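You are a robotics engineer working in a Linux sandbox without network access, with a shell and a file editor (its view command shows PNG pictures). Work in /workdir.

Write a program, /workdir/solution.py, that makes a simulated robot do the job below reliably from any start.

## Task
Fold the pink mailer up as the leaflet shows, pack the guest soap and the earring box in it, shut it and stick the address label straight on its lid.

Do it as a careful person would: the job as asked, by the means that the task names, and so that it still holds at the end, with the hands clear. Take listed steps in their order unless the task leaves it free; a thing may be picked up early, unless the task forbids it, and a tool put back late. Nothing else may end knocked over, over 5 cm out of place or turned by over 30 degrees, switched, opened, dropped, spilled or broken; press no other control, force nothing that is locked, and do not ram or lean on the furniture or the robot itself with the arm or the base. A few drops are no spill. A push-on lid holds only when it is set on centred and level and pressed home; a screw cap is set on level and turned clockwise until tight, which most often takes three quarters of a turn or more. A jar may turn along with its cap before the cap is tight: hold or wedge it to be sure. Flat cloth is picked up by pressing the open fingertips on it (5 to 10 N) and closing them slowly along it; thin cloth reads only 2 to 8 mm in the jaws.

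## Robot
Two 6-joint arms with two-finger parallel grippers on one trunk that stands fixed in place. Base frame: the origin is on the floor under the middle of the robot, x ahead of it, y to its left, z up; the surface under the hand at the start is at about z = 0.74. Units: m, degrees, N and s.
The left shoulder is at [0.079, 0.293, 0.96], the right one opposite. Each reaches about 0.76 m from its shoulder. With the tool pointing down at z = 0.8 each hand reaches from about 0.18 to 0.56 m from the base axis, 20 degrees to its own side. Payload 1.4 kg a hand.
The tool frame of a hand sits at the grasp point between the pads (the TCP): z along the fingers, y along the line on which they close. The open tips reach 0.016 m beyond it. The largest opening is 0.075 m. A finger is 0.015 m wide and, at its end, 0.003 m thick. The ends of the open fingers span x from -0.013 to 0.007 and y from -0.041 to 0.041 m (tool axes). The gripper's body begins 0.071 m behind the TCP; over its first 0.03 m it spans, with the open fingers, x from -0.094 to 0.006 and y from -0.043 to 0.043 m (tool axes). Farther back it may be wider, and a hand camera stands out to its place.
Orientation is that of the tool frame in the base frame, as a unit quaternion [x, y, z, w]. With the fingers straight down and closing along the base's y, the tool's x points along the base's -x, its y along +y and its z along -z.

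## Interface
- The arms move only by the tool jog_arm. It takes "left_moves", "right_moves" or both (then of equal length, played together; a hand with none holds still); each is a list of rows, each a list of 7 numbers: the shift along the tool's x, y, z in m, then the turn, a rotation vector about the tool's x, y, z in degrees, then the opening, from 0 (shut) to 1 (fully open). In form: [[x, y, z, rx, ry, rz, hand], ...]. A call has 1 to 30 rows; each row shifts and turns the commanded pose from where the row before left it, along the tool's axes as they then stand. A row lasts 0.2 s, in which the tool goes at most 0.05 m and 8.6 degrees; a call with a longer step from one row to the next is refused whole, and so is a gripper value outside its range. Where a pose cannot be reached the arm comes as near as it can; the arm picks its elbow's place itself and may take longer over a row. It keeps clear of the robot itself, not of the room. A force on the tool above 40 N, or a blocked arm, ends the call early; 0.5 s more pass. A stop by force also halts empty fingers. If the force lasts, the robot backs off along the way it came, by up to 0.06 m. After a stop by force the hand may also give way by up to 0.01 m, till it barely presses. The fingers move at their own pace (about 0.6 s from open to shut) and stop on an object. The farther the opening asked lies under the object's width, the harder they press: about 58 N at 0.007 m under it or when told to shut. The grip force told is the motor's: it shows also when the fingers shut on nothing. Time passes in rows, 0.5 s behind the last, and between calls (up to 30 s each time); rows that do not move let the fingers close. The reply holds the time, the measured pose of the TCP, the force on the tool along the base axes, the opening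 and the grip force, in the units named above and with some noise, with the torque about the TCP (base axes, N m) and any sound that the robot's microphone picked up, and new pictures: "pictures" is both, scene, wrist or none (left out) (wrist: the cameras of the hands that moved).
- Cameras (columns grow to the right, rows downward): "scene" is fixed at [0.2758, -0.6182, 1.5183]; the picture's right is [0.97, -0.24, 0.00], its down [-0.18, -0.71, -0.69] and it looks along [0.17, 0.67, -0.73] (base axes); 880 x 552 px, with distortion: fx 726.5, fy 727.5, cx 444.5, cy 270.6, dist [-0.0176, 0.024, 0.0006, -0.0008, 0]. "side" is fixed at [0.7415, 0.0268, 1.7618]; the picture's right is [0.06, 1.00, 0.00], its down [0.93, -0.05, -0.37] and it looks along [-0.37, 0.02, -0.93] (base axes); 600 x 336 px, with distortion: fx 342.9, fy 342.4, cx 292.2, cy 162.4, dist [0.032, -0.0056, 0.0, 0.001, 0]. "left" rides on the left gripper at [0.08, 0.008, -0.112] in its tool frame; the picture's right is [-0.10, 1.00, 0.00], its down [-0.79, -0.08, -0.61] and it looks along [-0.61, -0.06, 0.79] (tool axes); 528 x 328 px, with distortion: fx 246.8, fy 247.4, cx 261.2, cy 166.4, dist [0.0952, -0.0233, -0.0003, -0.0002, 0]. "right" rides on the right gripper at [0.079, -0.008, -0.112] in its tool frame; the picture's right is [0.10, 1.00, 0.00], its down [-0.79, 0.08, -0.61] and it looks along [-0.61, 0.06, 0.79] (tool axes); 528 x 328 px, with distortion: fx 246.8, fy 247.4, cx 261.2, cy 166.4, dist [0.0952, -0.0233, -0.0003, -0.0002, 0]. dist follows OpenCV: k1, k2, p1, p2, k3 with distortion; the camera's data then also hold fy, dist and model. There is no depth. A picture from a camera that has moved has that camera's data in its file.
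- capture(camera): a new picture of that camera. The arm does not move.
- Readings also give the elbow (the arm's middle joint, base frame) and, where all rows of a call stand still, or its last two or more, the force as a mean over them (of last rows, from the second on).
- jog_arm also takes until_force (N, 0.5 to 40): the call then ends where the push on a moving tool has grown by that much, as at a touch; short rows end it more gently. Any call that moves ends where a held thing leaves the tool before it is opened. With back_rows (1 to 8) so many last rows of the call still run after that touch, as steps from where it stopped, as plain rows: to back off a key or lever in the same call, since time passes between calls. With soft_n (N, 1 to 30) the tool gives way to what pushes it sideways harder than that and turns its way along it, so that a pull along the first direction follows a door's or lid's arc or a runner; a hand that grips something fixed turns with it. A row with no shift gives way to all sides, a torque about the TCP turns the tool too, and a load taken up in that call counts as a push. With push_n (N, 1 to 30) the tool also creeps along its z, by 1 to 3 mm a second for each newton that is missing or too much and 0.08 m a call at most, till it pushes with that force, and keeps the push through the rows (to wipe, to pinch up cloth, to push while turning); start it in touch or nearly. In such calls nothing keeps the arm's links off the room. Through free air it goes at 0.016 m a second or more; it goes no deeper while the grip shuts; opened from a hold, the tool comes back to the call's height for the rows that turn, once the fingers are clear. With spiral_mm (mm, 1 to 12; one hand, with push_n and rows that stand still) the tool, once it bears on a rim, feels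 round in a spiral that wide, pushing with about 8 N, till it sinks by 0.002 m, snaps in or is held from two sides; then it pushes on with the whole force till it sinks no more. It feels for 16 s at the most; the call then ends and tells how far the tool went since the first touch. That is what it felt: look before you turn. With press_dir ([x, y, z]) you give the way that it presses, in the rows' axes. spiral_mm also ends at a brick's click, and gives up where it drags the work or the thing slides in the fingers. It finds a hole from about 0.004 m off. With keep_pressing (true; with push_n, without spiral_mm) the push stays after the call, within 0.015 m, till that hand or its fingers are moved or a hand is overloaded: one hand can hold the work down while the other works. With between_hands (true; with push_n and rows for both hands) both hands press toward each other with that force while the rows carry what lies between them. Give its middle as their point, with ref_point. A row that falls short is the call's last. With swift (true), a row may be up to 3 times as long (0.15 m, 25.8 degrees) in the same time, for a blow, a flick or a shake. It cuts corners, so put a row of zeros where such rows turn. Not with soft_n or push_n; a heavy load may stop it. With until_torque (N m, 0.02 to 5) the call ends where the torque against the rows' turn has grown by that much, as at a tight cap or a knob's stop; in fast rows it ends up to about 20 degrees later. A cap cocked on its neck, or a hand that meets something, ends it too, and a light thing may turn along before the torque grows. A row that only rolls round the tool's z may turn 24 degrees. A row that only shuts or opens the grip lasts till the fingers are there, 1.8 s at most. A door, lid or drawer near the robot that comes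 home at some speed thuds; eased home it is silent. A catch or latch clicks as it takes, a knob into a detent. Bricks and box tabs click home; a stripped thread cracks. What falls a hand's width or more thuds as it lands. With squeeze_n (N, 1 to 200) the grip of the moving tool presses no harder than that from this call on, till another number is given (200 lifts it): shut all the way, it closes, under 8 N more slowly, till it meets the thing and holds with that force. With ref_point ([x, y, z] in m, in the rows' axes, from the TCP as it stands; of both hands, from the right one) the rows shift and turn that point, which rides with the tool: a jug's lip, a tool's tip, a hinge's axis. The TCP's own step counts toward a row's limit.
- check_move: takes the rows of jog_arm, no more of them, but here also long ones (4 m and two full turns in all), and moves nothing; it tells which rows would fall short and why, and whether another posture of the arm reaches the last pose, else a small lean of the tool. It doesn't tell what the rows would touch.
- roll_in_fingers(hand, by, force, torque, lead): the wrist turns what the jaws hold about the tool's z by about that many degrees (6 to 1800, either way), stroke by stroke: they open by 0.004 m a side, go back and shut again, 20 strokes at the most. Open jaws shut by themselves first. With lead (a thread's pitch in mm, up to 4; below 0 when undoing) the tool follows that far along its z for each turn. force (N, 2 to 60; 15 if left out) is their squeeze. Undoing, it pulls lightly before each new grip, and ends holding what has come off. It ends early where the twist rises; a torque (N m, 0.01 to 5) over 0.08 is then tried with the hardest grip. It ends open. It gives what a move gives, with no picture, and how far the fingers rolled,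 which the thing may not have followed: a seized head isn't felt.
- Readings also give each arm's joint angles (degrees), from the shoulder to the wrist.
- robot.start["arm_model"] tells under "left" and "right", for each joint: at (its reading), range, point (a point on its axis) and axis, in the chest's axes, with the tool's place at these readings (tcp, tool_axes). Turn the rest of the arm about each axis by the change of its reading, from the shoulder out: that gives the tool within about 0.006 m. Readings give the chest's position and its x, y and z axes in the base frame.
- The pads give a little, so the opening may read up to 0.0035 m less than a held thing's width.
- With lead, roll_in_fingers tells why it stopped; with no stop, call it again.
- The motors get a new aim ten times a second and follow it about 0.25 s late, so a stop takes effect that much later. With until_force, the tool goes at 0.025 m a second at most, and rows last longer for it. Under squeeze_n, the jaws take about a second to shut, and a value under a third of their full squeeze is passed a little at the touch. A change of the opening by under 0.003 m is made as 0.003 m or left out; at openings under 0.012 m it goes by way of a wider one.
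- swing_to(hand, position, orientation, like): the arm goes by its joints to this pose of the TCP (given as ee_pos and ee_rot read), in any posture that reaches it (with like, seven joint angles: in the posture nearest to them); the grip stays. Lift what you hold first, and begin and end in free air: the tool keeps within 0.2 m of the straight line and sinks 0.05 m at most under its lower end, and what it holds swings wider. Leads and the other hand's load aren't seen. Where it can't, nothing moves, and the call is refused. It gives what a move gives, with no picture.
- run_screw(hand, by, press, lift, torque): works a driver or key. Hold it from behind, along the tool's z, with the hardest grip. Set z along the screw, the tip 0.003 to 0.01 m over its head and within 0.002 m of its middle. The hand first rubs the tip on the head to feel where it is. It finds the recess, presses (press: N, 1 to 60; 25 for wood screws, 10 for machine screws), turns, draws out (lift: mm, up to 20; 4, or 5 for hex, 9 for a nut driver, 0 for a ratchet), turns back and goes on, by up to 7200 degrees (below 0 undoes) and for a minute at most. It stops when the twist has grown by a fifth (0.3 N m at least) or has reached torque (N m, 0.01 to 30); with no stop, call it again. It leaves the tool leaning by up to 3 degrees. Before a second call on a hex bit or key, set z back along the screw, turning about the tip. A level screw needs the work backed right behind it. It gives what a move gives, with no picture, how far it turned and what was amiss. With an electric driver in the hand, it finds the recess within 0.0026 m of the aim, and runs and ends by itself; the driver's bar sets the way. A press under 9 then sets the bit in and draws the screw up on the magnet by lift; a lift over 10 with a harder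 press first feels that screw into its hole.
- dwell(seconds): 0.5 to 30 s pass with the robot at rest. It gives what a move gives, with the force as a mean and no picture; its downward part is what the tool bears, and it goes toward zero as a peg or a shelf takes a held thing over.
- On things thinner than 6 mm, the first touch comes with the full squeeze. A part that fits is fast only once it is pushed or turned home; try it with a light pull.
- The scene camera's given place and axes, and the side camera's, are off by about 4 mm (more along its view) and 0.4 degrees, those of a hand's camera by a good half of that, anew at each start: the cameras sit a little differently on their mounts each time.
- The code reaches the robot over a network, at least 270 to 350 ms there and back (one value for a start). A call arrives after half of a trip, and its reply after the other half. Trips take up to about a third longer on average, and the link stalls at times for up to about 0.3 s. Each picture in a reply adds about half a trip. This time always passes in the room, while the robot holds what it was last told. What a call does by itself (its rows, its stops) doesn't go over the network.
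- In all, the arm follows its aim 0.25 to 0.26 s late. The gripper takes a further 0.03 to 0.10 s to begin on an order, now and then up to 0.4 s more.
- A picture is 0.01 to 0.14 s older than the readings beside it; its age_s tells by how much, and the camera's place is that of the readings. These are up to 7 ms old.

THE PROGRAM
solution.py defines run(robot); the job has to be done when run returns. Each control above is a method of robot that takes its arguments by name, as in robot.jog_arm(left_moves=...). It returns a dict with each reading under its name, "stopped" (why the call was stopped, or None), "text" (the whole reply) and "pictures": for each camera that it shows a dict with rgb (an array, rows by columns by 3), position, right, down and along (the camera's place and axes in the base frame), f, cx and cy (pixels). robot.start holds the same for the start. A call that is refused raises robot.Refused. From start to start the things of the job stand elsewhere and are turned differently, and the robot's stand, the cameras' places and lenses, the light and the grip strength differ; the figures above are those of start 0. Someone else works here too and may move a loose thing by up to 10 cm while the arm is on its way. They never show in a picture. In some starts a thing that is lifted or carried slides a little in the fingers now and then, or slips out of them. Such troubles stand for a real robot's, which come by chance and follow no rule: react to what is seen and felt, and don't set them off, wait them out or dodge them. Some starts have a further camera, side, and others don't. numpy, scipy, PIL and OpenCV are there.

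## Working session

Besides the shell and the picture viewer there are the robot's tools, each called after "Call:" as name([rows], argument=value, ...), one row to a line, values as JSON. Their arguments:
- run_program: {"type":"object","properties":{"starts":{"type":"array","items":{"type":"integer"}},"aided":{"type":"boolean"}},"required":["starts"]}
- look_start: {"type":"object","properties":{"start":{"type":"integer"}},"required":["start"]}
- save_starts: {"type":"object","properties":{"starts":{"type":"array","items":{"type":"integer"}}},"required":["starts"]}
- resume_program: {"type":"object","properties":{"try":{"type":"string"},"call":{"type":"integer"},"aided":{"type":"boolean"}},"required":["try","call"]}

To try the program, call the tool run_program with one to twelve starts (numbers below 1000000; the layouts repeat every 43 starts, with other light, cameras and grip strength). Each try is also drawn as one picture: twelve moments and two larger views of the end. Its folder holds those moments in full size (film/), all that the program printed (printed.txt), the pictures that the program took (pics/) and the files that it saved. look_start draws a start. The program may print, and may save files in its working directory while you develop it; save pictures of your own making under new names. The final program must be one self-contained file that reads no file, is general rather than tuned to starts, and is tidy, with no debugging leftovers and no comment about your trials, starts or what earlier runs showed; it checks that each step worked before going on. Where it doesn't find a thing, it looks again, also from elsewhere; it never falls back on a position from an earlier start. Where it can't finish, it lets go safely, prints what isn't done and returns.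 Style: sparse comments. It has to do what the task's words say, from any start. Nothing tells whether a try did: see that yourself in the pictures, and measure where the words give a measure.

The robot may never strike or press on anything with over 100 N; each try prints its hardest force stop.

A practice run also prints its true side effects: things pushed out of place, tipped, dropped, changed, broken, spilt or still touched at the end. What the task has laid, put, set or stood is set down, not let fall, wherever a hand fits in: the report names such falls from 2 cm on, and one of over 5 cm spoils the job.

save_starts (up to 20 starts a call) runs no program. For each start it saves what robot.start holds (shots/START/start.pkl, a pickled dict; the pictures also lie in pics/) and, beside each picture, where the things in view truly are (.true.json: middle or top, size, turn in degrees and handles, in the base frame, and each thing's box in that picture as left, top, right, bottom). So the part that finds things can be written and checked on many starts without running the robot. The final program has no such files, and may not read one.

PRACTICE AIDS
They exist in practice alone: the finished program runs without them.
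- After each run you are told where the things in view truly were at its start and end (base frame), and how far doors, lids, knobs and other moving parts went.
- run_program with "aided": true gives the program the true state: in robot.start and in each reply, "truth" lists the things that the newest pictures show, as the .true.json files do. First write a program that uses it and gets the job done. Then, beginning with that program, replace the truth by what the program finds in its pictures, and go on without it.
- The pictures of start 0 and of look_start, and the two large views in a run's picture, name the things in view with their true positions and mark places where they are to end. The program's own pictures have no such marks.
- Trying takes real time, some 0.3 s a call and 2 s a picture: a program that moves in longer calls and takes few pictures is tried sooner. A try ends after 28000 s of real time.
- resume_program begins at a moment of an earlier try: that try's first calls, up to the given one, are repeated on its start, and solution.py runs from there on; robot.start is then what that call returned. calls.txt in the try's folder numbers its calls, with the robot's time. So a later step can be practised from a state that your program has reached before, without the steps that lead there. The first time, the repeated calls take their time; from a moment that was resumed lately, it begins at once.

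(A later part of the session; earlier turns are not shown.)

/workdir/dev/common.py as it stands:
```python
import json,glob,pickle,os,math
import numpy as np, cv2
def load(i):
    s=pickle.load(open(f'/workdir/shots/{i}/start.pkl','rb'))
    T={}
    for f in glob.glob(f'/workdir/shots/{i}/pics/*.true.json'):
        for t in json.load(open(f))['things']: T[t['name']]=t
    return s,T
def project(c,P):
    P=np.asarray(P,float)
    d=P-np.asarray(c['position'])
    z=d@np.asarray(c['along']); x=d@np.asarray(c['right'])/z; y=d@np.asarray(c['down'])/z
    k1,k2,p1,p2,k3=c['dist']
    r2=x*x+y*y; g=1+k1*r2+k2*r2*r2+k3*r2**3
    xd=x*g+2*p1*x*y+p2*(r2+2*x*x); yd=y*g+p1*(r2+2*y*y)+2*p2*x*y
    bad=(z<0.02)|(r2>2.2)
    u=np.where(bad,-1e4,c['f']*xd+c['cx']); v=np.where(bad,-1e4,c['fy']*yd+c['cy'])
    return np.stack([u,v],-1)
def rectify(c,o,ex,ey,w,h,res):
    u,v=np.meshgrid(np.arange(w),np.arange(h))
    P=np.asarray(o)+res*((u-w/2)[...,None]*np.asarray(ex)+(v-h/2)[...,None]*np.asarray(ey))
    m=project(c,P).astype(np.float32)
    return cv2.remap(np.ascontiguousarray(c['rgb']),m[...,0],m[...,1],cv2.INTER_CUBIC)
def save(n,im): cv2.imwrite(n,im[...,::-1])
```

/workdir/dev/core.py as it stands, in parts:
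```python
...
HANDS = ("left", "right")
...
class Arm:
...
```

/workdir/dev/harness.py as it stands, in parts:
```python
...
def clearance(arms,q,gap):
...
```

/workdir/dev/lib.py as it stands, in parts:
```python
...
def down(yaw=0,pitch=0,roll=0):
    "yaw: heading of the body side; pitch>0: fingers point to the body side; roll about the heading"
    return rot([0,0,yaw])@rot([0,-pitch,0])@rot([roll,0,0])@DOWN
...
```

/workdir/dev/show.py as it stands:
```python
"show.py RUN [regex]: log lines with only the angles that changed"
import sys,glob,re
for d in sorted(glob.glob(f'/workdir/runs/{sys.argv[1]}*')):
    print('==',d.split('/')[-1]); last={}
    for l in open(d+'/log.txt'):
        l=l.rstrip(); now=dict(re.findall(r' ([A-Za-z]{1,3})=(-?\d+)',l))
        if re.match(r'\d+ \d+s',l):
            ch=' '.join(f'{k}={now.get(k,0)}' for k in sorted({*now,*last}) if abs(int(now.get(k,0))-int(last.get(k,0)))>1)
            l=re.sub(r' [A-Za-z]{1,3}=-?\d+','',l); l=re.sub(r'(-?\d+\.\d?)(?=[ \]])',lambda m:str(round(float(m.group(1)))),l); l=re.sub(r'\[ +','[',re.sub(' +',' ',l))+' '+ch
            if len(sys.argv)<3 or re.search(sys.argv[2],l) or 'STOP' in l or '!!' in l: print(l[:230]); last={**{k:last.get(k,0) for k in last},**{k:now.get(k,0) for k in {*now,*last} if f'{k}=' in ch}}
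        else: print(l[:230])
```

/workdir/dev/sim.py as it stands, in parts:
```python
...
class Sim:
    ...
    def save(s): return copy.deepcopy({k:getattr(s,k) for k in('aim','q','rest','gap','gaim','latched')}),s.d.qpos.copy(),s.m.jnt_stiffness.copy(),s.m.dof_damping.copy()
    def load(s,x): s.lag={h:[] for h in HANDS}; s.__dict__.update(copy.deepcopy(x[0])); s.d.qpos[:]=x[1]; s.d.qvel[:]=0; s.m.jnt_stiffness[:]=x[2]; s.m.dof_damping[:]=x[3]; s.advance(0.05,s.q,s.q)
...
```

Call:
run_program(starts=[20,18,38,33], aided=true)

```text
start 20: the program ran to its end; ended at 230 s after 77 calls; force stops 1, the hardest at 40 N; side effects: order mailer left side is still touched; picture: runs/024_start20/film.png
truly, at the start (base frame, m): pink mailer middle [0.438, 0.045, 0.741], turned -86.0 degrees; guest soap middle [0.679, 0.22, 0.749], turned 51.0 degrees; pink mailer inside top [0.442, 0.046, 0.743], turned -86.0 degrees; earring box middle [0.375, 0.306, 0.749], turned -77.0 degrees; address label middle [0.61, -0.24, 0.815], turned -64.0 degrees; pink mailer right front ear middle [0.365, -0.073, 0.741], turned to -0.0 degrees (shut 90.0, open 0.0); pink mailer front wall middle [0.356, 0.04, 0.741], turned to 0.0 degrees (shut 90.0, open 0.0); pink mailer left front ear middle [0.349, 0.152, 0.741], turned to -0.0 degrees (shut 90.0, open 0.0); pink mailer left inner wall middle [0.424, 0.236, 0.741], turned to -0.0 degrees (shut 90.0, open 0.0); pink mailer left wall top middle [0.426, 0.203, 0.741], turned to -0.0 degrees (shut 90.0, open 0.0); pink mailer left outer wall middle [0.429, 0.169, 0.741], turned to -0.0 degrees (shut 90.0, open 0.0); pink mailer right outer wall middle [0.446, -0.078, 0.741], turned to -0.0 degrees (shut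 90.0, open 0.0); pink mailer right wall top middle [0.449, -0.112, 0.741], turned to -0.0 degrees (shut 90.0, open 0.0); pink mailer right inner wall middle [0.451, -0.145, 0.741], turned to -0.0 degrees (shut 90.0, open 0.0); pink mailer left back ear middle [0.51, 0.163, 0.741], turned to 0.0 degrees (shut 90.0, open 0.0); pink mailer right back ear middle [0.526, -0.061, 0.741], turned to 0.0 degrees (shut 90.0, open 0.0)
truly, at the end (base frame, m): pink mailer middle [0.263, -0.027, 0.742], turned -156.0 degrees; guest soap middle [0.679, 0.22, 0.749], turned 51.0 degrees; pink mailer inside top [0.265, -0.03, 0.743], turned -156.0 degrees; earring box middle [0.375, 0.306, 0.749], turned -77.0 degrees; address label middle [0.61, -0.24, 0.815], turned -64.0 degrees; pink mailer left wall top middle [0.407, 0.037, 0.742], turned to 9.2 degrees (shut 90.0, open 0.0); pink mailer left inner wall middle [0.425, 0.045, 0.767], turned to 48.3 degrees (shut 90.0, open 0.0); pink mailer left outer wall middle [0.377, 0.024, 0.742], turned to -0.7 degrees (shut 90.0, open 0.0); pink mailer right back ear middle [0.214, -0.137, 0.764], turned to 92.0 degrees (shut 90.0, open 0.0); pink mailer left front ear middle [0.333, 0.093, 0.743], turned to 0.9 degrees (shut 90.0, open 0.0); pink mailer left back ear middle [0.377, -0.064, 0.765], turned to 92.1 degrees (shut 90.0, open 0.0); pink mailer right lid wing middle [0.234, -0.218, 0.742], turned to 0.8 degrees (shut 90.0, open 0.0); pink mailer right outer wall middle [0.15, -0.077, 0.74], turned to -1.4 degrees (shut 90.0, open 0.0); pink mailer back wall middle [0.297, -0.102, 0.742], turned to 0.2 degrees (shut 90.0, open 0.0); pink mailer right wall top middle [0.119, -0.091, 0.74], turned to 11.4 degrees (shut 90.0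, open 0.0); pink mailer lid middle [0.329, -0.175, 0.742], turned to -0.1 degrees (shut 90.0, open 0.0)
truly, parts that move: pink mailer right front ear turns from 90 (shut) to 0 (open) degrees: -0 at the start, -0 to 0.4 on the way, 0.4 at the end; pink mailer front wall turns from 90 (shut) to 0 (open) degrees: 0 at the start, 0 to 1.3 on the way, 1.2 at the end; pink mailer left front ear turns from 90 (shut) to 0 (open) degrees: -0 at the start, -0 to 1.4 on the way, 0.9 at the end; pink mailer left inner wall turns from 90 (shut) to 0 (open) degrees: -0 at the start, -0.1 to 48.4 on the way, 48.3 at the end; pink mailer left wall top turns from 90 (shut) to 0 (open) degrees: -0 at the start, -0.1 to 27.1 on the way, 9.2 at the end; pink mailer left outer wall turns from 90 (shut) to 0 (open) degrees: -0 at the start, -0.9 to 14.1 on the way, -0.7 at the end; pink mailer right outer wall turns from 90 (shut) to 0 (open) degrees: -0 at the start, -1.4 to 3.4 on the way, -1.4 at the end; pink mailer right wall top turns from 90 (shut) to 0 (open) degrees: -0 at the start, -0.1 to 34.5 on the way, 11.4 at the end

start 18: the program ran to its end; ended at 276 s after 93 calls; force stops 0; side effects: order mailer right back ear is still touched; order mailer left inner is still touched; picture: runs/024_start18/film.png
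truly, at the start (base frame, m): pink mailer middle [0.361, -0.016, 0.741], turned -96.0 degrees; guest soap middle [0.591, 0.206, 0.749], turned 6.0 degrees; pink mailer inside top [0.365, -0.017, 0.743], turned -96.0 degrees; earring box middle [0.331, 0.255, 0.749], turned -107.0 degrees; address label middle [0.414, -0.447, 0.815], turned -123.0 degrees; pink mailer right outer wall middle [0.348, -0.14, 0.741], turned to -0.0 degrees (shut 90.0, open 0.0); pink mailer left front ear middle [0.293, 0.104, 0.741], turned to -0.0 degrees (shut 90.0, open 0.0); pink mailer right front ear middle [0.269, -0.12, 0.741], turned to -0.0 degrees (shut 90.0, open 0.0); pink mailer right wall top middle [0.344, -0.173, 0.741], turned to -0.0 degrees (shut 90.0, open 0.0); pink mailer left outer wall middle [0.374, 0.107, 0.741], turned to -0.0 degrees (shut 90.0, open 0.0); pink mailer right inner wall middle [0.341, -0.206, 0.741], turned to -0.0 degrees (shut 90.0, open 0.0); pink mailer left wall top middle [0.378, 0.141, 0.741], turned to -0.0 degrees (shut 90.0, open 0.0); pink mailer front wall middle [0.28, -0.008, 0.741], turned to 0.0 degrees (shut 90.0, open 0.0); pink mailer left inner wall middle [0.381, 0.174, 0.741], turned to -0.0 degrees (shut 90.0, open 0.0); pink mailer right back ear middle [0.429, -0.137, 0.741], turned to 0.0 degrees (shut 90.0, open 0.0); pink mailer left back ear middle [0.453, 0.087, 0.741], turned to 0.0 degrees (shut 90.0, open 0.0)
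truly, at the end (base frame, m): pink mailer middle [0.367, -0.011, 0.742], turned -99.0 degrees; guest soap middle [0.591, 0.206, 0.749], turned 6.0 degrees; pink mailer inside top [0.371, -0.012, 0.743], turned -99.0 degrees; earring box middle [0.331, 0.255, 0.749], turned -107.0 degrees; address label middle [0.414, -0.447, 0.815], turned -123.0 degrees; pink mailer right back ear middle [0.425, -0.112, 0.772], turned to 89.4 degrees (shut 90.0, open 0.0); pink mailer left inner wall middle [0.377, 0.048, 0.824], turned to 0.4 degrees (shut 90.0, open 0.0); pink mailer left wall top middle [0.381, 0.074, 0.805], turned to 50.2 degrees (shut 90.0, open 0.0); pink mailer left outer wall middle [0.382, 0.079, 0.772], turned to 93.4 degrees (shut 90.0, open 0.0); pink mailer right lid wing middle [0.507, -0.139, 0.776], turned to 1.3 degrees (shut 90.0, open 0.0); pink mailer right outer wall middle [0.348, -0.134, 0.742], turned to 1.8 degrees (shut 90.0, open 0.0); pink mailer back wall middle [0.447, -0.024, 0.751], turned to 17.7 degrees (shut 90.0, open 0.0); pink mailer left back ear middle [0.453, 0.065, 0.772], turned to 93.1 degrees (shut 90.0, open 0.0); pink mailer right wall top middle [0.343, -0.167, 0.744], turned to 10.5 degrees (shut 90.0, open 0.0); pink mailer right inner wall middle [0.338, -0.197, 0.757], turned to 12.8 degrees (shut 90.0, open 0.0); pink mailer left front ear middle [0.305, 0.112, 0.742], turned to 1.2 degrees (shut 90.0, open 0.0)
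truly, parts that move: pink mailer right outer wall turns from 90 (shut) to 0 (open) degrees: -0 at the start, -0 to 14.6 on the way, 1.8 at the end; pink mailer left front ear turns from 90 (shut) to 0 (open) degrees: -0 at the start, -0 to 1.4 on the way, 1.2 at the end; pink mailer right front ear turns from 90 (shut) to 0 (open) degrees: -0 at the start, -0 to 2.3 on the way, 1.2 at the end; pink mailer right wall top turns from 90 (shut) to 0 (open) degrees: -0 at the start, -0.2 to 28.1 on the way, 10.5 at the end; pink mailer left outer wall turns from 90 (shut) to 0 (open) degrees: -0 at the start, -0.1 to 134.6 on the way, 93.4 at the end; pink mailer right inner wall turns from 90 (shut) to 0 (open) degrees: -0 at the start, -0.1 to 33 on the way, 12.8 at the end; pink mailer left wall top turns from 90 (shut) to 0 (open) degrees: -0 at the start, -0.2 to 90.3 on the way, 50.2 at the end; pink mailer front wall turns from 90 (shut) to 0 (open) degrees: 0 at the start, 0 to 1 on the way, 0 at the end

start 38: the program ran to its end; ended at 252 s after 81 calls; force stops 1, the hardest at 40 N; side effects: order mailer right back ear is still touched; order mailer left inner is still touched; picture: runs/024_start38/film.png
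truly, at the start (base frame, m): pink mailer middle [0.406, -0.068, 0.741], turned -104.0 degrees; guest soap middle [0.48, 0.338, 0.749], turned 26.0 degrees; pink mailer inside top [0.41, -0.069, 0.743], turned -104.0 degrees; earring box middle [0.352, 0.186, 0.749], turned -13.0 degrees; address label middle [0.466, -0.411, 0.815], turned -104.0 degrees; pink mailer right outer wall middle [0.375, -0.188, 0.741], turned to -0.0 degrees (shut 90.0, open 0.0); pink mailer right wall top middle [0.367, -0.221, 0.741], turned to -0.0 degrees (shut 90.0, open 0.0); pink mailer right front ear middle [0.3, -0.157, 0.741], turned to -0.0 degrees (shut 90.0, open 0.0); pink mailer right inner wall middle [0.359, -0.253, 0.741], turned to -0.0 degrees (shut 90.0, open 0.0); pink mailer right back ear middle [0.456, -0.197, 0.741], turned to 0.0 degrees (shut 90.0, open 0.0); pink mailer left inner wall middle [0.454, 0.117, 0.741], turned to -0.0 degrees (shut 90.0, open 0.0); pink mailer left front ear middle [0.357, 0.061, 0.741], turned to -0.0 degrees (shut 90.0, open 0.0); pink mailer front wall middle [0.327, -0.048, 0.741], turned to 0.0 degrees (shut 90.0, open 0.0); pink mailer left wall top middle [0.446, 0.085, 0.741], turned to -0.0 degrees (shut 90.0, open 0.0); pink mailer back wall middle [0.486, -0.089, 0.741], turned to -0.0 degrees (shut 90.0, open 0.0); pink mailer left outer wall middle [0.437, 0.052, 0.741], turned to -0.0 degrees (shut 90.0, open 0.0)
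truly, at the end (base frame, m): pink mailer middle [0.383, -0.015, 0.741], turned -99.0 degrees; guest soap middle [0.48, 0.338, 0.749], turned 26.0 degrees; pink mailer inside top [0.387, -0.016, 0.743], turned -99.0 degrees; earring box middle [0.348, 0.187, 0.749], turned -12.0 degrees; address label middle [0.466, -0.411, 0.815], turned -104.0 degrees; pink mailer right back ear middle [0.441, -0.116, 0.772], turned to 89.1 degrees (shut 90.0, open 0.0); pink mailer left inner wall middle [0.392, 0.043, 0.823], turned to 0.6 degrees (shut 90.0, open 0.0); pink mailer left wall top middle [0.397, 0.07, 0.804], turned to 51.5 degrees (shut 90.0, open 0.0); pink mailer left outer wall middle [0.397, 0.075, 0.772], turned to 94.1 degrees (shut 90.0, open 0.0); pink mailer right outer wall middle [0.364, -0.137, 0.742], turned to 0.0 degrees (shut 90.0, open 0.0); pink mailer right lid wing middle [0.523, -0.143, 0.773], turned to 0.1 degrees (shut 90.0, open 0.0); pink mailer back wall middle [0.463, -0.028, 0.75], turned to 17.0 degrees (shut 90.0, open 0.0); pink mailer right wall top middle [0.358, -0.171, 0.742], turned to 13.4 degrees (shut 90.0, open 0.0); pink mailer left back ear middle [0.469, 0.061, 0.772], turned to 93.9 degrees (shut 90.0, open 0.0); pink mailer right inner wall middle [0.354, -0.202, 0.752], turned to 5.1 degrees (shut 90.0, open 0.0); pink mailer left front ear middle [0.321, 0.109, 0.742], turned to 1.0 degrees (shut 90.0, open 0.0)
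truly, parts that move: pink mailer right outer wall turns from 90 (shut) to 0 (open) degrees: -0 at the start, -0 to 13.7 on the way, 0 at the end; pink mailer right wall top turns from 90 (shut) to 0 (open) degrees: -0 at the start, -0 to 36.3 on the way, 13.4 at the end; pink mailer right front ear turns from 90 (shut) to 0 (open) degrees: -0 at the start, -0 to -0 on the way, 0 at the end; pink mailer right inner wall turns from 90 (shut) to 0 (open) degrees: -0 at the start, -0 to 19 on the way, 5.1 at the end; pink mailer right back ear turns from 90 (shut) to 0 (open) degrees: 0 at the start, 0 to 172 on the way, 89.1 at the end; pink mailer left inner wall turns from 90 (shut) to 0 (open) degrees: -0 at the start, -10.3 to 22.2 on the way, 0.6 at the end; pink mailer left front ear turns from 90 (shut) to 0 (open) degrees: -0 at the start, -0 to 1.1 on the way, 1 at the end; pink mailer front wall turns from 90 (shut) to 0 (open) degrees: 0 at the start, 0 to 12.8 on the way, 0.8 at the end

start 33: the program ran to its end; ended at 231 s after 77 calls; force stops 2, the hardest at 40 N; side effects: order mailer right back ear is still touched; order mailer left inner is still touched; picture: runs/024_start33/film.png
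truly, at the start (base frame, m): pink mailer middle [0.454, -0.019, 0.741], turned -108.0 degrees; guest soap middle [0.618, 0.146, 0.749], turned 142.0 degrees; pink mailer inside top [0.458, -0.02, 0.743], turned -108.0 degrees; earring box middle [0.434, 0.263, 0.749], turned 1.0 degrees; address label middle [0.415, -0.459, 0.815], turned -81.0 degrees; pink mailer left front ear middle [0.412, 0.113, 0.741], turned to -0.0 degrees (shut 90.0, open 0.0); pink mailer front wall middle [0.377, 0.006, 0.741], turned to 0.0 degrees (shut 90.0, open 0.0); pink mailer right front ear middle [0.343, -0.101, 0.741], turned to -0.0 degrees (shut 90.0, open 0.0); pink mailer left outer wall middle [0.493, 0.099, 0.741], turned to -0.0 degrees (shut 90.0, open 0.0); pink mailer left wall top middle [0.503, 0.131, 0.741], turned to -0.0 degrees (shut 90.0, open 0.0); pink mailer right wall top middle [0.406, -0.169, 0.741], turned to -0.0 degrees (shut 90.0, open 0.0); pink mailer right inner wall middle [0.396, -0.201, 0.741], turned to -0.0 degrees (shut 90.0, open 0.0); pink mailer right outer wall middle [0.416, -0.137, 0.741], turned to -0.0 degrees (shut 90.0, open 0.0); pink mailer left inner wall middle [0.513, 0.163, 0.741], turned to -0.0 degrees (shut 90.0, open 0.0); pink mailer left back ear middle [0.566, 0.063, 0.741], turned to 0.0 degrees (shut 90.0, open 0.0); pink mailer right back ear middle [0.497, -0.151, 0.741], turned to 0.0 degrees (shut 90.0, open 0.0)
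truly, at the end (base frame, m): pink mailer middle [0.403, -0.021, 0.741], turned -102.0 degrees; guest soap middle [0.618, 0.146, 0.749], turned 142.0 degrees; pink mailer inside top [0.407, -0.022, 0.743], turned -102.0 degrees; earring box middle [0.434, 0.263, 0.749], turned 1.0 degrees; address label middle [0.415, -0.459, 0.815], turned -81.0 degrees; pink mailer right back ear middle [0.449, -0.122, 0.776], turned to 91.3 degrees (shut 90.0, open 0.0); pink mailer left inner wall middle [0.42, 0.055, 0.818], turned to -4.6 degrees (shut 90.0, open 0.0); pink mailer left wall top middle [0.426, 0.083, 0.802], turned to 80.2 degrees (shut 90.0, open 0.0); pink mailer left outer wall middle [0.425, 0.078, 0.771], turned to 74.5 degrees (shut 90.0, open 0.0); pink mailer right outer wall middle [0.377, -0.142, 0.742], turned to 0.6 degrees (shut 90.0, open 0.0); pink mailer right lid wing middle [0.526, -0.154, 0.797], turned to 0.0 degrees (shut 90.0, open 0.0); pink mailer left back ear middle [0.486, 0.052, 0.775], turned to 92.7 degrees (shut 90.0, open 0.0); pink mailer back wall middle [0.48, -0.037, 0.757], turned to 29.7 degrees (shut 90.0, open 0.0); pink mailer right wall top middle [0.37, -0.175, 0.743], turned to 11.5 degrees (shut 90.0, open 0.0); pink mailer right inner wall middle [0.364, -0.206, 0.753], turned to 7.5 degrees (shut 90.0, open 0.0); pink mailer left front ear middle [0.348, 0.106, 0.742], turned to 0.2 degrees (shut 90.0, open 0.0)
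truly, parts that move: pink mailer left front ear turns from 90 (shut) to 0 (open) degrees: -0 at the start, -0 to 0.2 on the way, 0.2 at the end; pink mailer front wall turns from 90 (shut) to 0 (open) degrees: 0 at the start, 0 to 0.7 on the way, 0.3 at the end; pink mailer right front ear turns from 90 (shut) to 0 (open) degrees: -0 at the start, -0 to 0.2 on the way, 0.2 at the end; pink mailer left outer wall turns from 90 (shut) to 0 (open) degrees: -0 at the start, -0 to 119.6 on the way, 74.5 at the end; pink mailer left wall top turns from 90 (shut) to 0 (open) degrees: -0 at the start, -0.1 to 138.2 on the way, 80.2 at the end; pink mailer right wall top turns from 90 (shut) to 0 (open) degrees: -0 at the start, -0.1 to 33.7 on the way, 11.5 at the end; pink mailer right inner wall turns from 90 (shut) to 0 (open) degrees: -0 at the start, -0.1 to 26 on the way, 7.5 at the end; pink mailer right outer wall turns from 90 (shut) to 0 (open) degrees: -0 at the start, -0 to 0.7 on the way, 0.6 at the end
```

```bash
cd /workdir && python3 dev/show.py 024_start20 | sed -E 's/ w7[45]//g; s/^([0-9]+) [0-9]+s /\1 /' | cut -c1-170 | sed -n '5,26p;58,90p'
```

```text
4 calibrate:131 l[-176 -6 100] F[-1 -1 2] r[171 -36 99] F[0 -1 2] M(5,-0,-1) 
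5 slide:293 l[-87 2 4] F[-1 -1 10] w0 r[86 -8 6 ] F[0 1 13] w0 M(7,3,-1) 
6 slide:300 l[-11 -23 4 ] F[-7 -2 12] w0 r[152 -46 5] F[-4 3 8] w0 M(60,-21,-4) 
7 slide:308 l[-13 -20 31] F[1 1 -2] w0 r[151 -46 32] F[1 0 -3] w0 M(60,-22,-4) 
8 bring:321 l[-205 -34 140] F[2 4 -1] r[203 -34 139] F[-2 4 0] M(-15,13,1) 
9 slide:293 l[-86 -2 4] F[-4 -4 10] w0 r[86 -4 6] F[0 0 11] w0 M(7,2,-1) 
10 slide:300 l[-66 -9 4] F[-8 -2 10] w0 r[104 -17 5] F[-4 4 7] w0 M(19,-4,-2) 
11 slide:308 l[-68 -8 33] F[0 1 -3] w0 r[102 -16 33] F[0 0 -2] w0 M(19,-4,-2) 
12 bring:321 l[-205 -37 140] F[2 4 -1] r[204 -34 140] F[-1 4 0] M(-2,8,0) 
13 fold_front:221 l[-206 -32 140] F[-1 -3 0] r[2 40 5] F[4 -3 14] w0 M(7,2,-1) 
14 flick:181 l[-48 -83 3] F[1 1 9] M(7,2,-1) 
15 flick:185 l[-48 -74 5] F[1 -4 -2] M(7,2,-1) 
16 flick:188 l[-42 -35 54] F[-2 -2 0] M(6,3,-2) 
17 flick:191 l[-46 -46 82] F[1 0 -2] M(6,3,-2) 
18 flick:181 l[-48 -82 2] F[0 1 12] M(7,2,-1) 
19 flick:185 l[-48 -74 5 ] F[-3 -6 -1] M(7,2,-1) 
20 flick:188 l[-42 -39 54] F[-2 -2 -2] M(7,3,-1) 
21 flick:191 l[-46 -45 82] F[1 -1 -2] M(6,3,-1) 
22 flick:181 l[-47 -81 3] F[-3 -2 10] M(7,1,-1) 
23 flick:185 l[-48 -73 5] F[-3 -7 -3] M(7,2,-1) 
24 flick:188 l[-38 -34 53] F[-1 -2 -1] M(7,3,-2) 
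25 flick:191 l[-44 -45 80 ] F[0 0 -3] M(7,3,-2) 
55 flick:185 r[95 77 7] F[1 6 0] M(7,2,-1) 
56 flick:188 r[75 79 46] F[4 -7 1] M(7,2,-1) RBE=23
57 overfold:200 r[133 79 14] F[0 0 2] w35 M(7,2,-1) RBE=21
58 overfold:205 r[42 77 15] F[3 -5 6] w35 M(7,2,-1) RBE=172
59 overfold:208 r[101 78 75] F[0 2 -2] w35 M(7,2,-1) RBE=92
60 lift_side:231 l[-46 15 4] F[-1 0 12] w0 r[207 -32 140] F[-2 5 1] M(6,2,-1) 
61 flick:181 r[189 21 3] F[0 -4 10] M(7,2,-1) 
62 flick:185 r[180 21 6] F[4 -3 -2] M(8,2,-1) 
63 flick:188 r[149 23 61] F[3 -5 0] M(6,2,-1) RI=21 RT=34 RW=3
64 lift_side:233 r[154 23 73] F[0 0 -3] M(6,2,-1) RI=6 RT=12 RW=0
65 lift_side:231 l[-202 -41 139] F[1 4 0] r[50 16 5] F[1 0 15] w0 M(6,2,-1) 
66 flick:181 l[-188 22 1] F[-1 -1 8] M(7,2,-1) RI=0
67 flick:185 l[-181 22 3] F[-3 4 2] M(7,2,-1) 
68 flick:188 l[-151 22 56] F[-3 4 1] M(7,2,-1) LI=32 LT=27 RI=6
69 lift_side:233 l[-150 24 67] F[0 2 -3] M(7,2,-1) LI=11 LT=8
70 lift_side:231 l[-206 -45 139 ] F[2 4 0] r[50 17 5] F[3 -5 15] w0 M(7,2,-1) LT=0
71 flick:181 l[-188 23 1] F[-1 -4 9] M(7,2,-1) LT=8 RI=0
72 flick:185 l[-184 23 2] F[-3 6 3] M(7,2,-1) 
73 flick:188 l[-140 24 56] F[-3 -3 -1] M(7,2,-1) LI=30 LT=26 LW=12
74 lift_side:233 l[-152 23 66] F[-1 0 -4] M(7,2,-1) LI=24 LT=21 LW=14 RI=6
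75 raise_back:255 l[-42 -16 15] F[0 0 0] w0 r[207 -26 140] F[0 1 0] M(21,-152,-64) STOP row 17 (left hand): the held thing left the tool; the commanded LI=48 LT=9 LW=-1 R
76 raise_back:255 l[-45 -19 5] F[0 -1 14] w0 r[206 -29 140] F[-1 4 0] M(21,-152,-64) 
77 raise_back:259 r[92 90 64 ] F[-1 0 2] w42 M(-0,3,-1) !! right hand out of reac: row 17 (row 17: the arm would meet the robot's body; short by 0.013 m and 0 degrees) RB
Traceback (most recent call last):
  File "/workdir/dev/harness.py", line 83, in runjob
    try: script(j)
         ~~~~~~^^^
  File "solution.py", line 9, in script
    first_half(j)
    ~~~~~~~~~~^^^
  File "/workdir/dev/first.py", line 18, in first_half
    j.raise_back('right'); j.locate(); j.roll_side('left'); j.robot.dwell(seconds=1)
    ~~~~~~~~~~~~^^^^^^^^^
```

```bash
cd /workdir && for k in 18 38 33; do python3 dev/show.py 024_start$k 'flick:18[158]|raise|fold_front' | sed -E 's/ w7[45]//g; s/^([0-9]+) [0-9]+s (flick)?/\1 /' | cut -c1-140 | awk 'NR<12 || /raise|STOP|TROUBLE|!!/'; done
```

```text
== 024_start18
11 fold_front:221 l[-205 -41 139] F[1 4 0] r[1 40 0] F[1 -1 8] w0 M(-11,0,2) 
12 :181 l[-48 -85 4] F[1 -1 19] M(-11,0,2) 
13 :185 l[-47 -71 8] F[-2 -6 -1] M(-11,0,2) 
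14 :188 l[-42 -38 53] F[1 1 -2] M(-10,2,2) 
16 :181 l[-48 -84 5] F[0 -2 18] M(-11,0,2) 
17 :185 l[-47 -70 8 ] F[1 -1 -2] M(-11,0,2) 
18 :188 l[-43 -38 54] F[0 -2 -2] M(-11,1,2) 
20 :181 l[-48 -83 5] F[0 -1 19] M(-11,0,2) 
21 :185 l[-48 -70 8] F[0 -3 -2] M(-11,0,2) 
22 :188 l[-43 -36 54] F[0 -2 -2] M(-12,3,-0) 
TROUBLE fold_front ('left',) the front does not lift
TROUBLE fold_front ('left',) the front does not lift
84 raise_back:255 l[-43 -18 6 ] F[-1 -1 16] w0 r[209 -8 140] F[-1 2 0] M(31,-2,1) LI=6 LT=17 LW=0 RW=2
85 raise_back:259 r[88 89 31] F[4 -5 0] w2 M(-11,-0,2) RBE=90 RI=0
86 raise_back:262 r[96 41 47] F[4 4 6] w3 M(-6,-13,-5) B=30 RBE=92
87 raise_back:263 l[-195 -64 140] F[0 0 -1] M(-9,-31,-0) B=24 LBE=0 RI=13
== 024_start38
10 fold_front:221 l[-200 -54 140] F[-1 -5 -1] r[1 40 2] F[0 5 12] w0 M(-1,8,0) 
11 :181 l[-47 -84 1] F[1 1 10] M(-1,8,0) 
12 :185 l[-47 -74 4] F[0 -4 -1] M(-1,8,0) 
13 :188 l[-40 -38 52] F[-2 -4 0] M(-1,9,0) 
15 :181 l[-49 -81 2] F[2 2 12] M(-1,8,0) 
16 :185 l[-50 -74 4 ] F[1 -2 -2] M(-1,8,0) 
17 :188 l[-41 -37 53] F[-3 -5 1] M(-1,8,0) 
19 :181 l[-48 -82 2] F[-2 -2 11] M(-1,8,0) 
20 :185 l[-49 -73 4] F[0 -6 -1] M(-1,9,0) 
21 :188 l[-53 -62 49] F[-4 -10 0] M(-2,11,-1,t12) B=12 F=13 LW=2 RW=2
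33 :188 l[-50 -62 37] F[0 1 1] M(-1,8,0) STOP row 7 (right hand): the force on the tool passed its limit at 40 
TROUBLE fold_front ('left',) stopped in row 7 (right hand): the force on the tool passed its limit at 40 N (the readings are from after the 
72 raise_back:255 l[-44 -22 3] F[0 -2 12] w0 r[210 -9 140] F[0 0 -2] M(-1,8,0) LI=5 LT=13 LW=0
73 raise_back:259 r[89 88 30] F[3 -6 0] w3 M(-1,8,0) LI=0 RBE=90 RI=0
74 raise_back:262 r[98 37 44] F[2 4 6] w4 M(6,-5,-8) B=30 RBE=93 RI=5
75 raise_back:263 l[-200 -63 138] F[0 0 -2] M(4,-24,-1) B=24 L=-2 LBE=0 LI=5
== 024_start33
10 fold_front:221 l[-200 -59 141] F[0 -4 0] r[2 41 2] F[2 -2 13] w0 M(2,-4,-0) 
11 :181 l[-47 -85 4] F[-1 -2 12] M(2,-4,-0) 
12 :185 l[-48 -72 6] F[-1 -4 -1] M(2,-4,-0) 
13 :188 l[-42 -38 56] F[-1 -3 0] M(2,-1,-1) 
15 :181 l[-48 -82 4 ] F[2 1 15] M(2,-4,-0) 
16 :185 l[-48 -73 6] F[1 -3 -2] M(2,-4,-0) 
17 :188 l[-42 -38 56] F[-2 -3 0] M(2,-4,-0) 
19 :181 l[-48 -83 4] F[1 1 14] M(2,-4,-0) 
20 :185 l[-49 -72 7] F[1 -4 -1] M(2,-4,-0) 
21 :188 l[-49 -51 51] F[0 0 1] M(2,-1,-1) STOP row 7 (right hand): the force on the tool passed its limit at 40 
TROUBLE fold_front ('left',) stopped in row 7 (right hand): the force on the tool passed its limit at 40 N (the readings are from after the 
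38 :188 l[-49 -48 50] F[0 0 0] M(2,0,-2) STOP row 7 (right hand): the force on the tool passed its limit at 40 
TROUBLE fold_front ('left',) stopped in row 7 (right hand): the force on the tool passed its limit at 40 N (the readings are from after the 
68 raise_back:255 l[-44 -21 5] F[-1 -2 19] w0 r[208 3 140] F[-1 3 0] M(3,-4,-0) LI=4 LT=15 RI=8
69 raise_back:259 r[89 88 33] F[4 -7 0] w3 M(3,-4,-0) LI=0 RBE=91 RI=0
70 raise_back:262 r[98 42 47] F[6 5 3] w3 M(9,-14,-6) B=33 RI=8
71 raise_back:263 l[-193 -72 138] F[1 4 0] M(7,-24,-2) B=31 LBE=0 LI=4
```

```bash
cd /workdir && for d in runs/0*; do f=$d/log.txt; [ -f $f ] && echo $(basename $d) F=$(grep -oE ' (F|FW)=[0-9]+' $f | cut -d= -f2 | sort -n | tail -1) B=$(grep -oE ' (B|BW)=[0-9]+' $f | cut -d= -f2| sort -n | tail -1); done | tr '\n' ';'; echo; ls runs/014*; python3 - <<'E'
import pickle,sys,cv2,numpy as np
sys.path.insert(0,'dev'); import common
def P(run,n,c):
    L=pickle.load(open(f'runs/{run}/log.pkl','rb')); return [e['pictures'][c]['rgb'] for e in L if e['n']==n][0]
ims=[P('024_start20',16,'left'),P('024_start38',21,'left'),P('024_start33',21,'left'),P('024_start18',85,'right'),P('024_start18',86,'right'),P('024_start18',87,'left')]
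common.save('out/a.png',np.vstack([np.hstack(ims[:3]),np.hstack(ims[3:])]))
E
```

```text
005_start1 F= B=;006_start20 F= B=;006_start4 F= B=;007_start20 F= B=;008_start20 F= B=;009_start20 F= B=;010_start20 F= B=;011_start20 F= B=;012_start20 F= B=;013_start20 F= B=;014_start20 F= B=;015_start20 F= B=;016_start20 F= B=;017_start20 F= B=;018_start106 F= B=;018_start149 F= B=;018_start192 F= B=;018_start20 F= B=;018_start235 F= B=;018_start63 F= B=;019_start0 F= B=;019_start18 F= B=;019_start20 F= B=;019_start38 F=1 B=;019_start61 F= B=;019_start63 F= B=;020_start18 F= B=;020_start20 F= B=;020_start38 F=2 B=6;020_start63 F= B=;021_start18 F= B=;021_start20 F= B=;021_start61 F= B=;021_start63 F=15 B=;022_start13 F= B=12;022_start18 F= B=36;022_start20 F=1 B=35;022_start33 F=1 B=;022_start38 F=1 B=;023_start18 F=2 B=7;023_start20 F=3 B=14;023_start33 F=3 B=52;023_start38 F=3 B=8;024_start18 F=1 B=30;024_start20 F=1 B=;024_start33 F= B=33;024_start38 F=13 B=30;
calls.txt
film
film.png
log.pkl
log.txt
pics
printed.txt
solution.py
```

View /workdir/out/a.png

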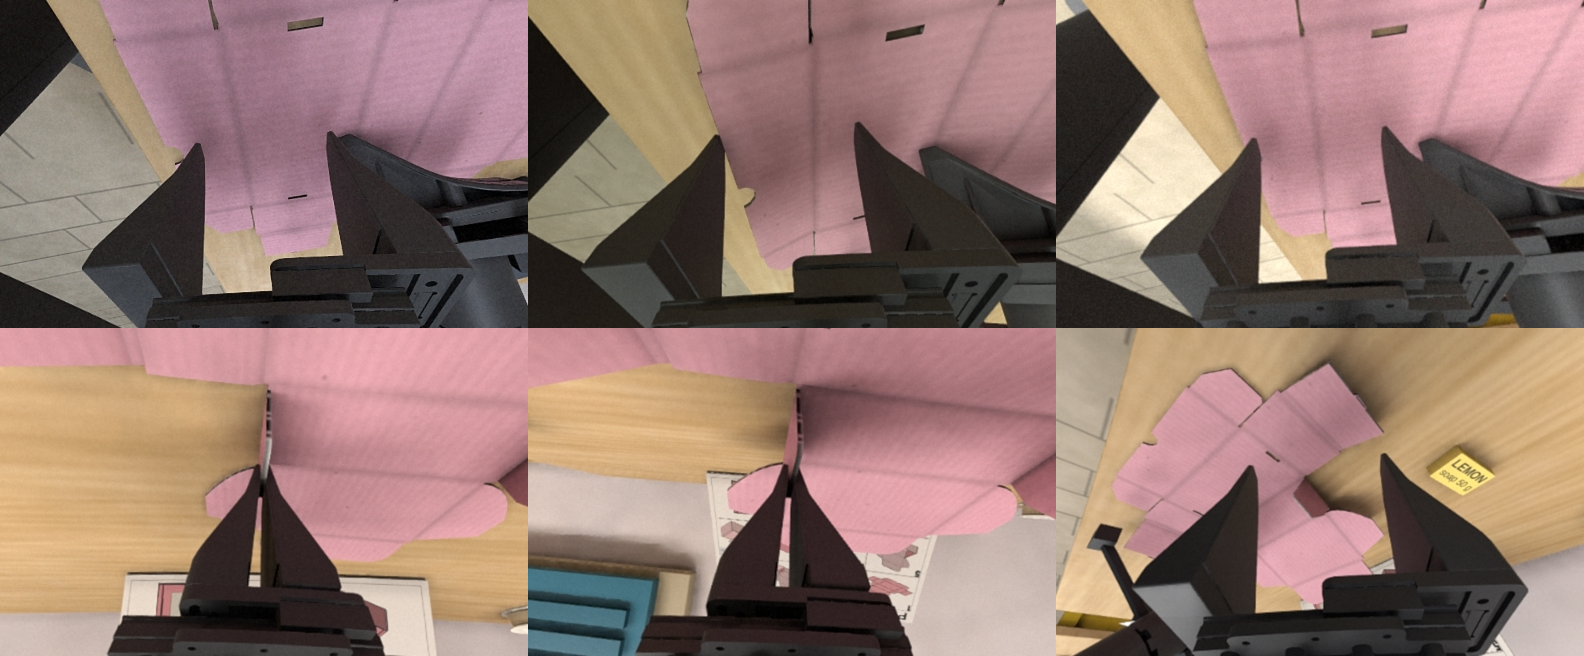

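```bash
cd /workdir
cat > /tmp/t.py <<'E'
import sys; sys.path.insert(0,'/workdir/dev')
from harness import *
from job import *
for run,n in (('024_start33',21),('024_start33',17),('024_start20',16),('024_start38',33)):
    L=pickle.load(open(f'runs/{run}/log.pkl','rb')); S=pickle.loads(pickle.load(open(f'runs/{run}/states.pkl','rb'))[n])
    e=[e for e in L if e['n']==n][0]; A=S['arms']; q={h:np.array(e[h+'_joint angles'])[Arm.JOINTS] for h in HANDS}
    print(run,n,clearance(A,{h:q[h]+A[h].error for h in HANDS},{'left':75,'right':0}),clearance(A,q,{'left':75,'right':0}),q['right'],e['right_contact_force'],e['right_moment'],e['left_contact_force'])
    print([ (x['n'],x['right_contact_force']) for x in L if n-3<=x['n']<n])
print(e['stopped'])
E
python3 /tmp/t.py
```

```text
024_start33 21 (59, 'finger', 'body') (59, 'finger', 'body') [19.7 61.3 71.7 35.4 51.7  8.6] [-0.3, -1.8, 3.3] [-0.01, -0.05, 0.04] [-0.2, 0.3, 1.0]
[(18, [1.1, -2.1, 13.2]), (19, [1.2, -1.4, 11.8]), (20, [0.9, -1.9, 13.3])]
024_start33 17 (53, 'finger', 'body') (53, 'finger', 'body') [19.8 61.6 71.7 35.8 52.1  8.6] [-0.1, -1.7, 12.5] [0.06, 0.02, 0.02] [-2.4, 2.8, 0.2]
[(14, [0.5, -2.9, 13.7]), (15, [1.9, -2.6, 13.3]), (16, [0.2, -2.6, 14.1])]
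024_start20 16 (52, 'finger', 'body') (54, 'finger', 'body') [21.3 66.2 62.5 46.9 51.9 -0.9] [-2.9, -4.5, 14.7] [0.05, 0.0, 0.0] [-2.2, 1.5, -0.4]
[(13, [-3.2, -4.3, 14.5]), (14, [-2.7, -3.6, 14.9]), (15, [-2.3, -3.8, 16.2])]
024_start38 33 (63, 'finger', 'body') (68, 'finger', 'body') [17.8 58.7 76.8 32.5 48.1  5. ] [6.1, -0.8, 3.5] [-0.1, 0.03, 0.02] [1.4, -0.5, 1.0]
[(30, [1.2, -1.5, 11.7]), (31, [0.8, -1.5, 11.7]), (32, [0.4, -0.4, 11.9])]
stopped in row 7 (right hand): the force on the tool passed its limit at 40 N (the readings are from after the stop); the commanded pose is now the measured one
```

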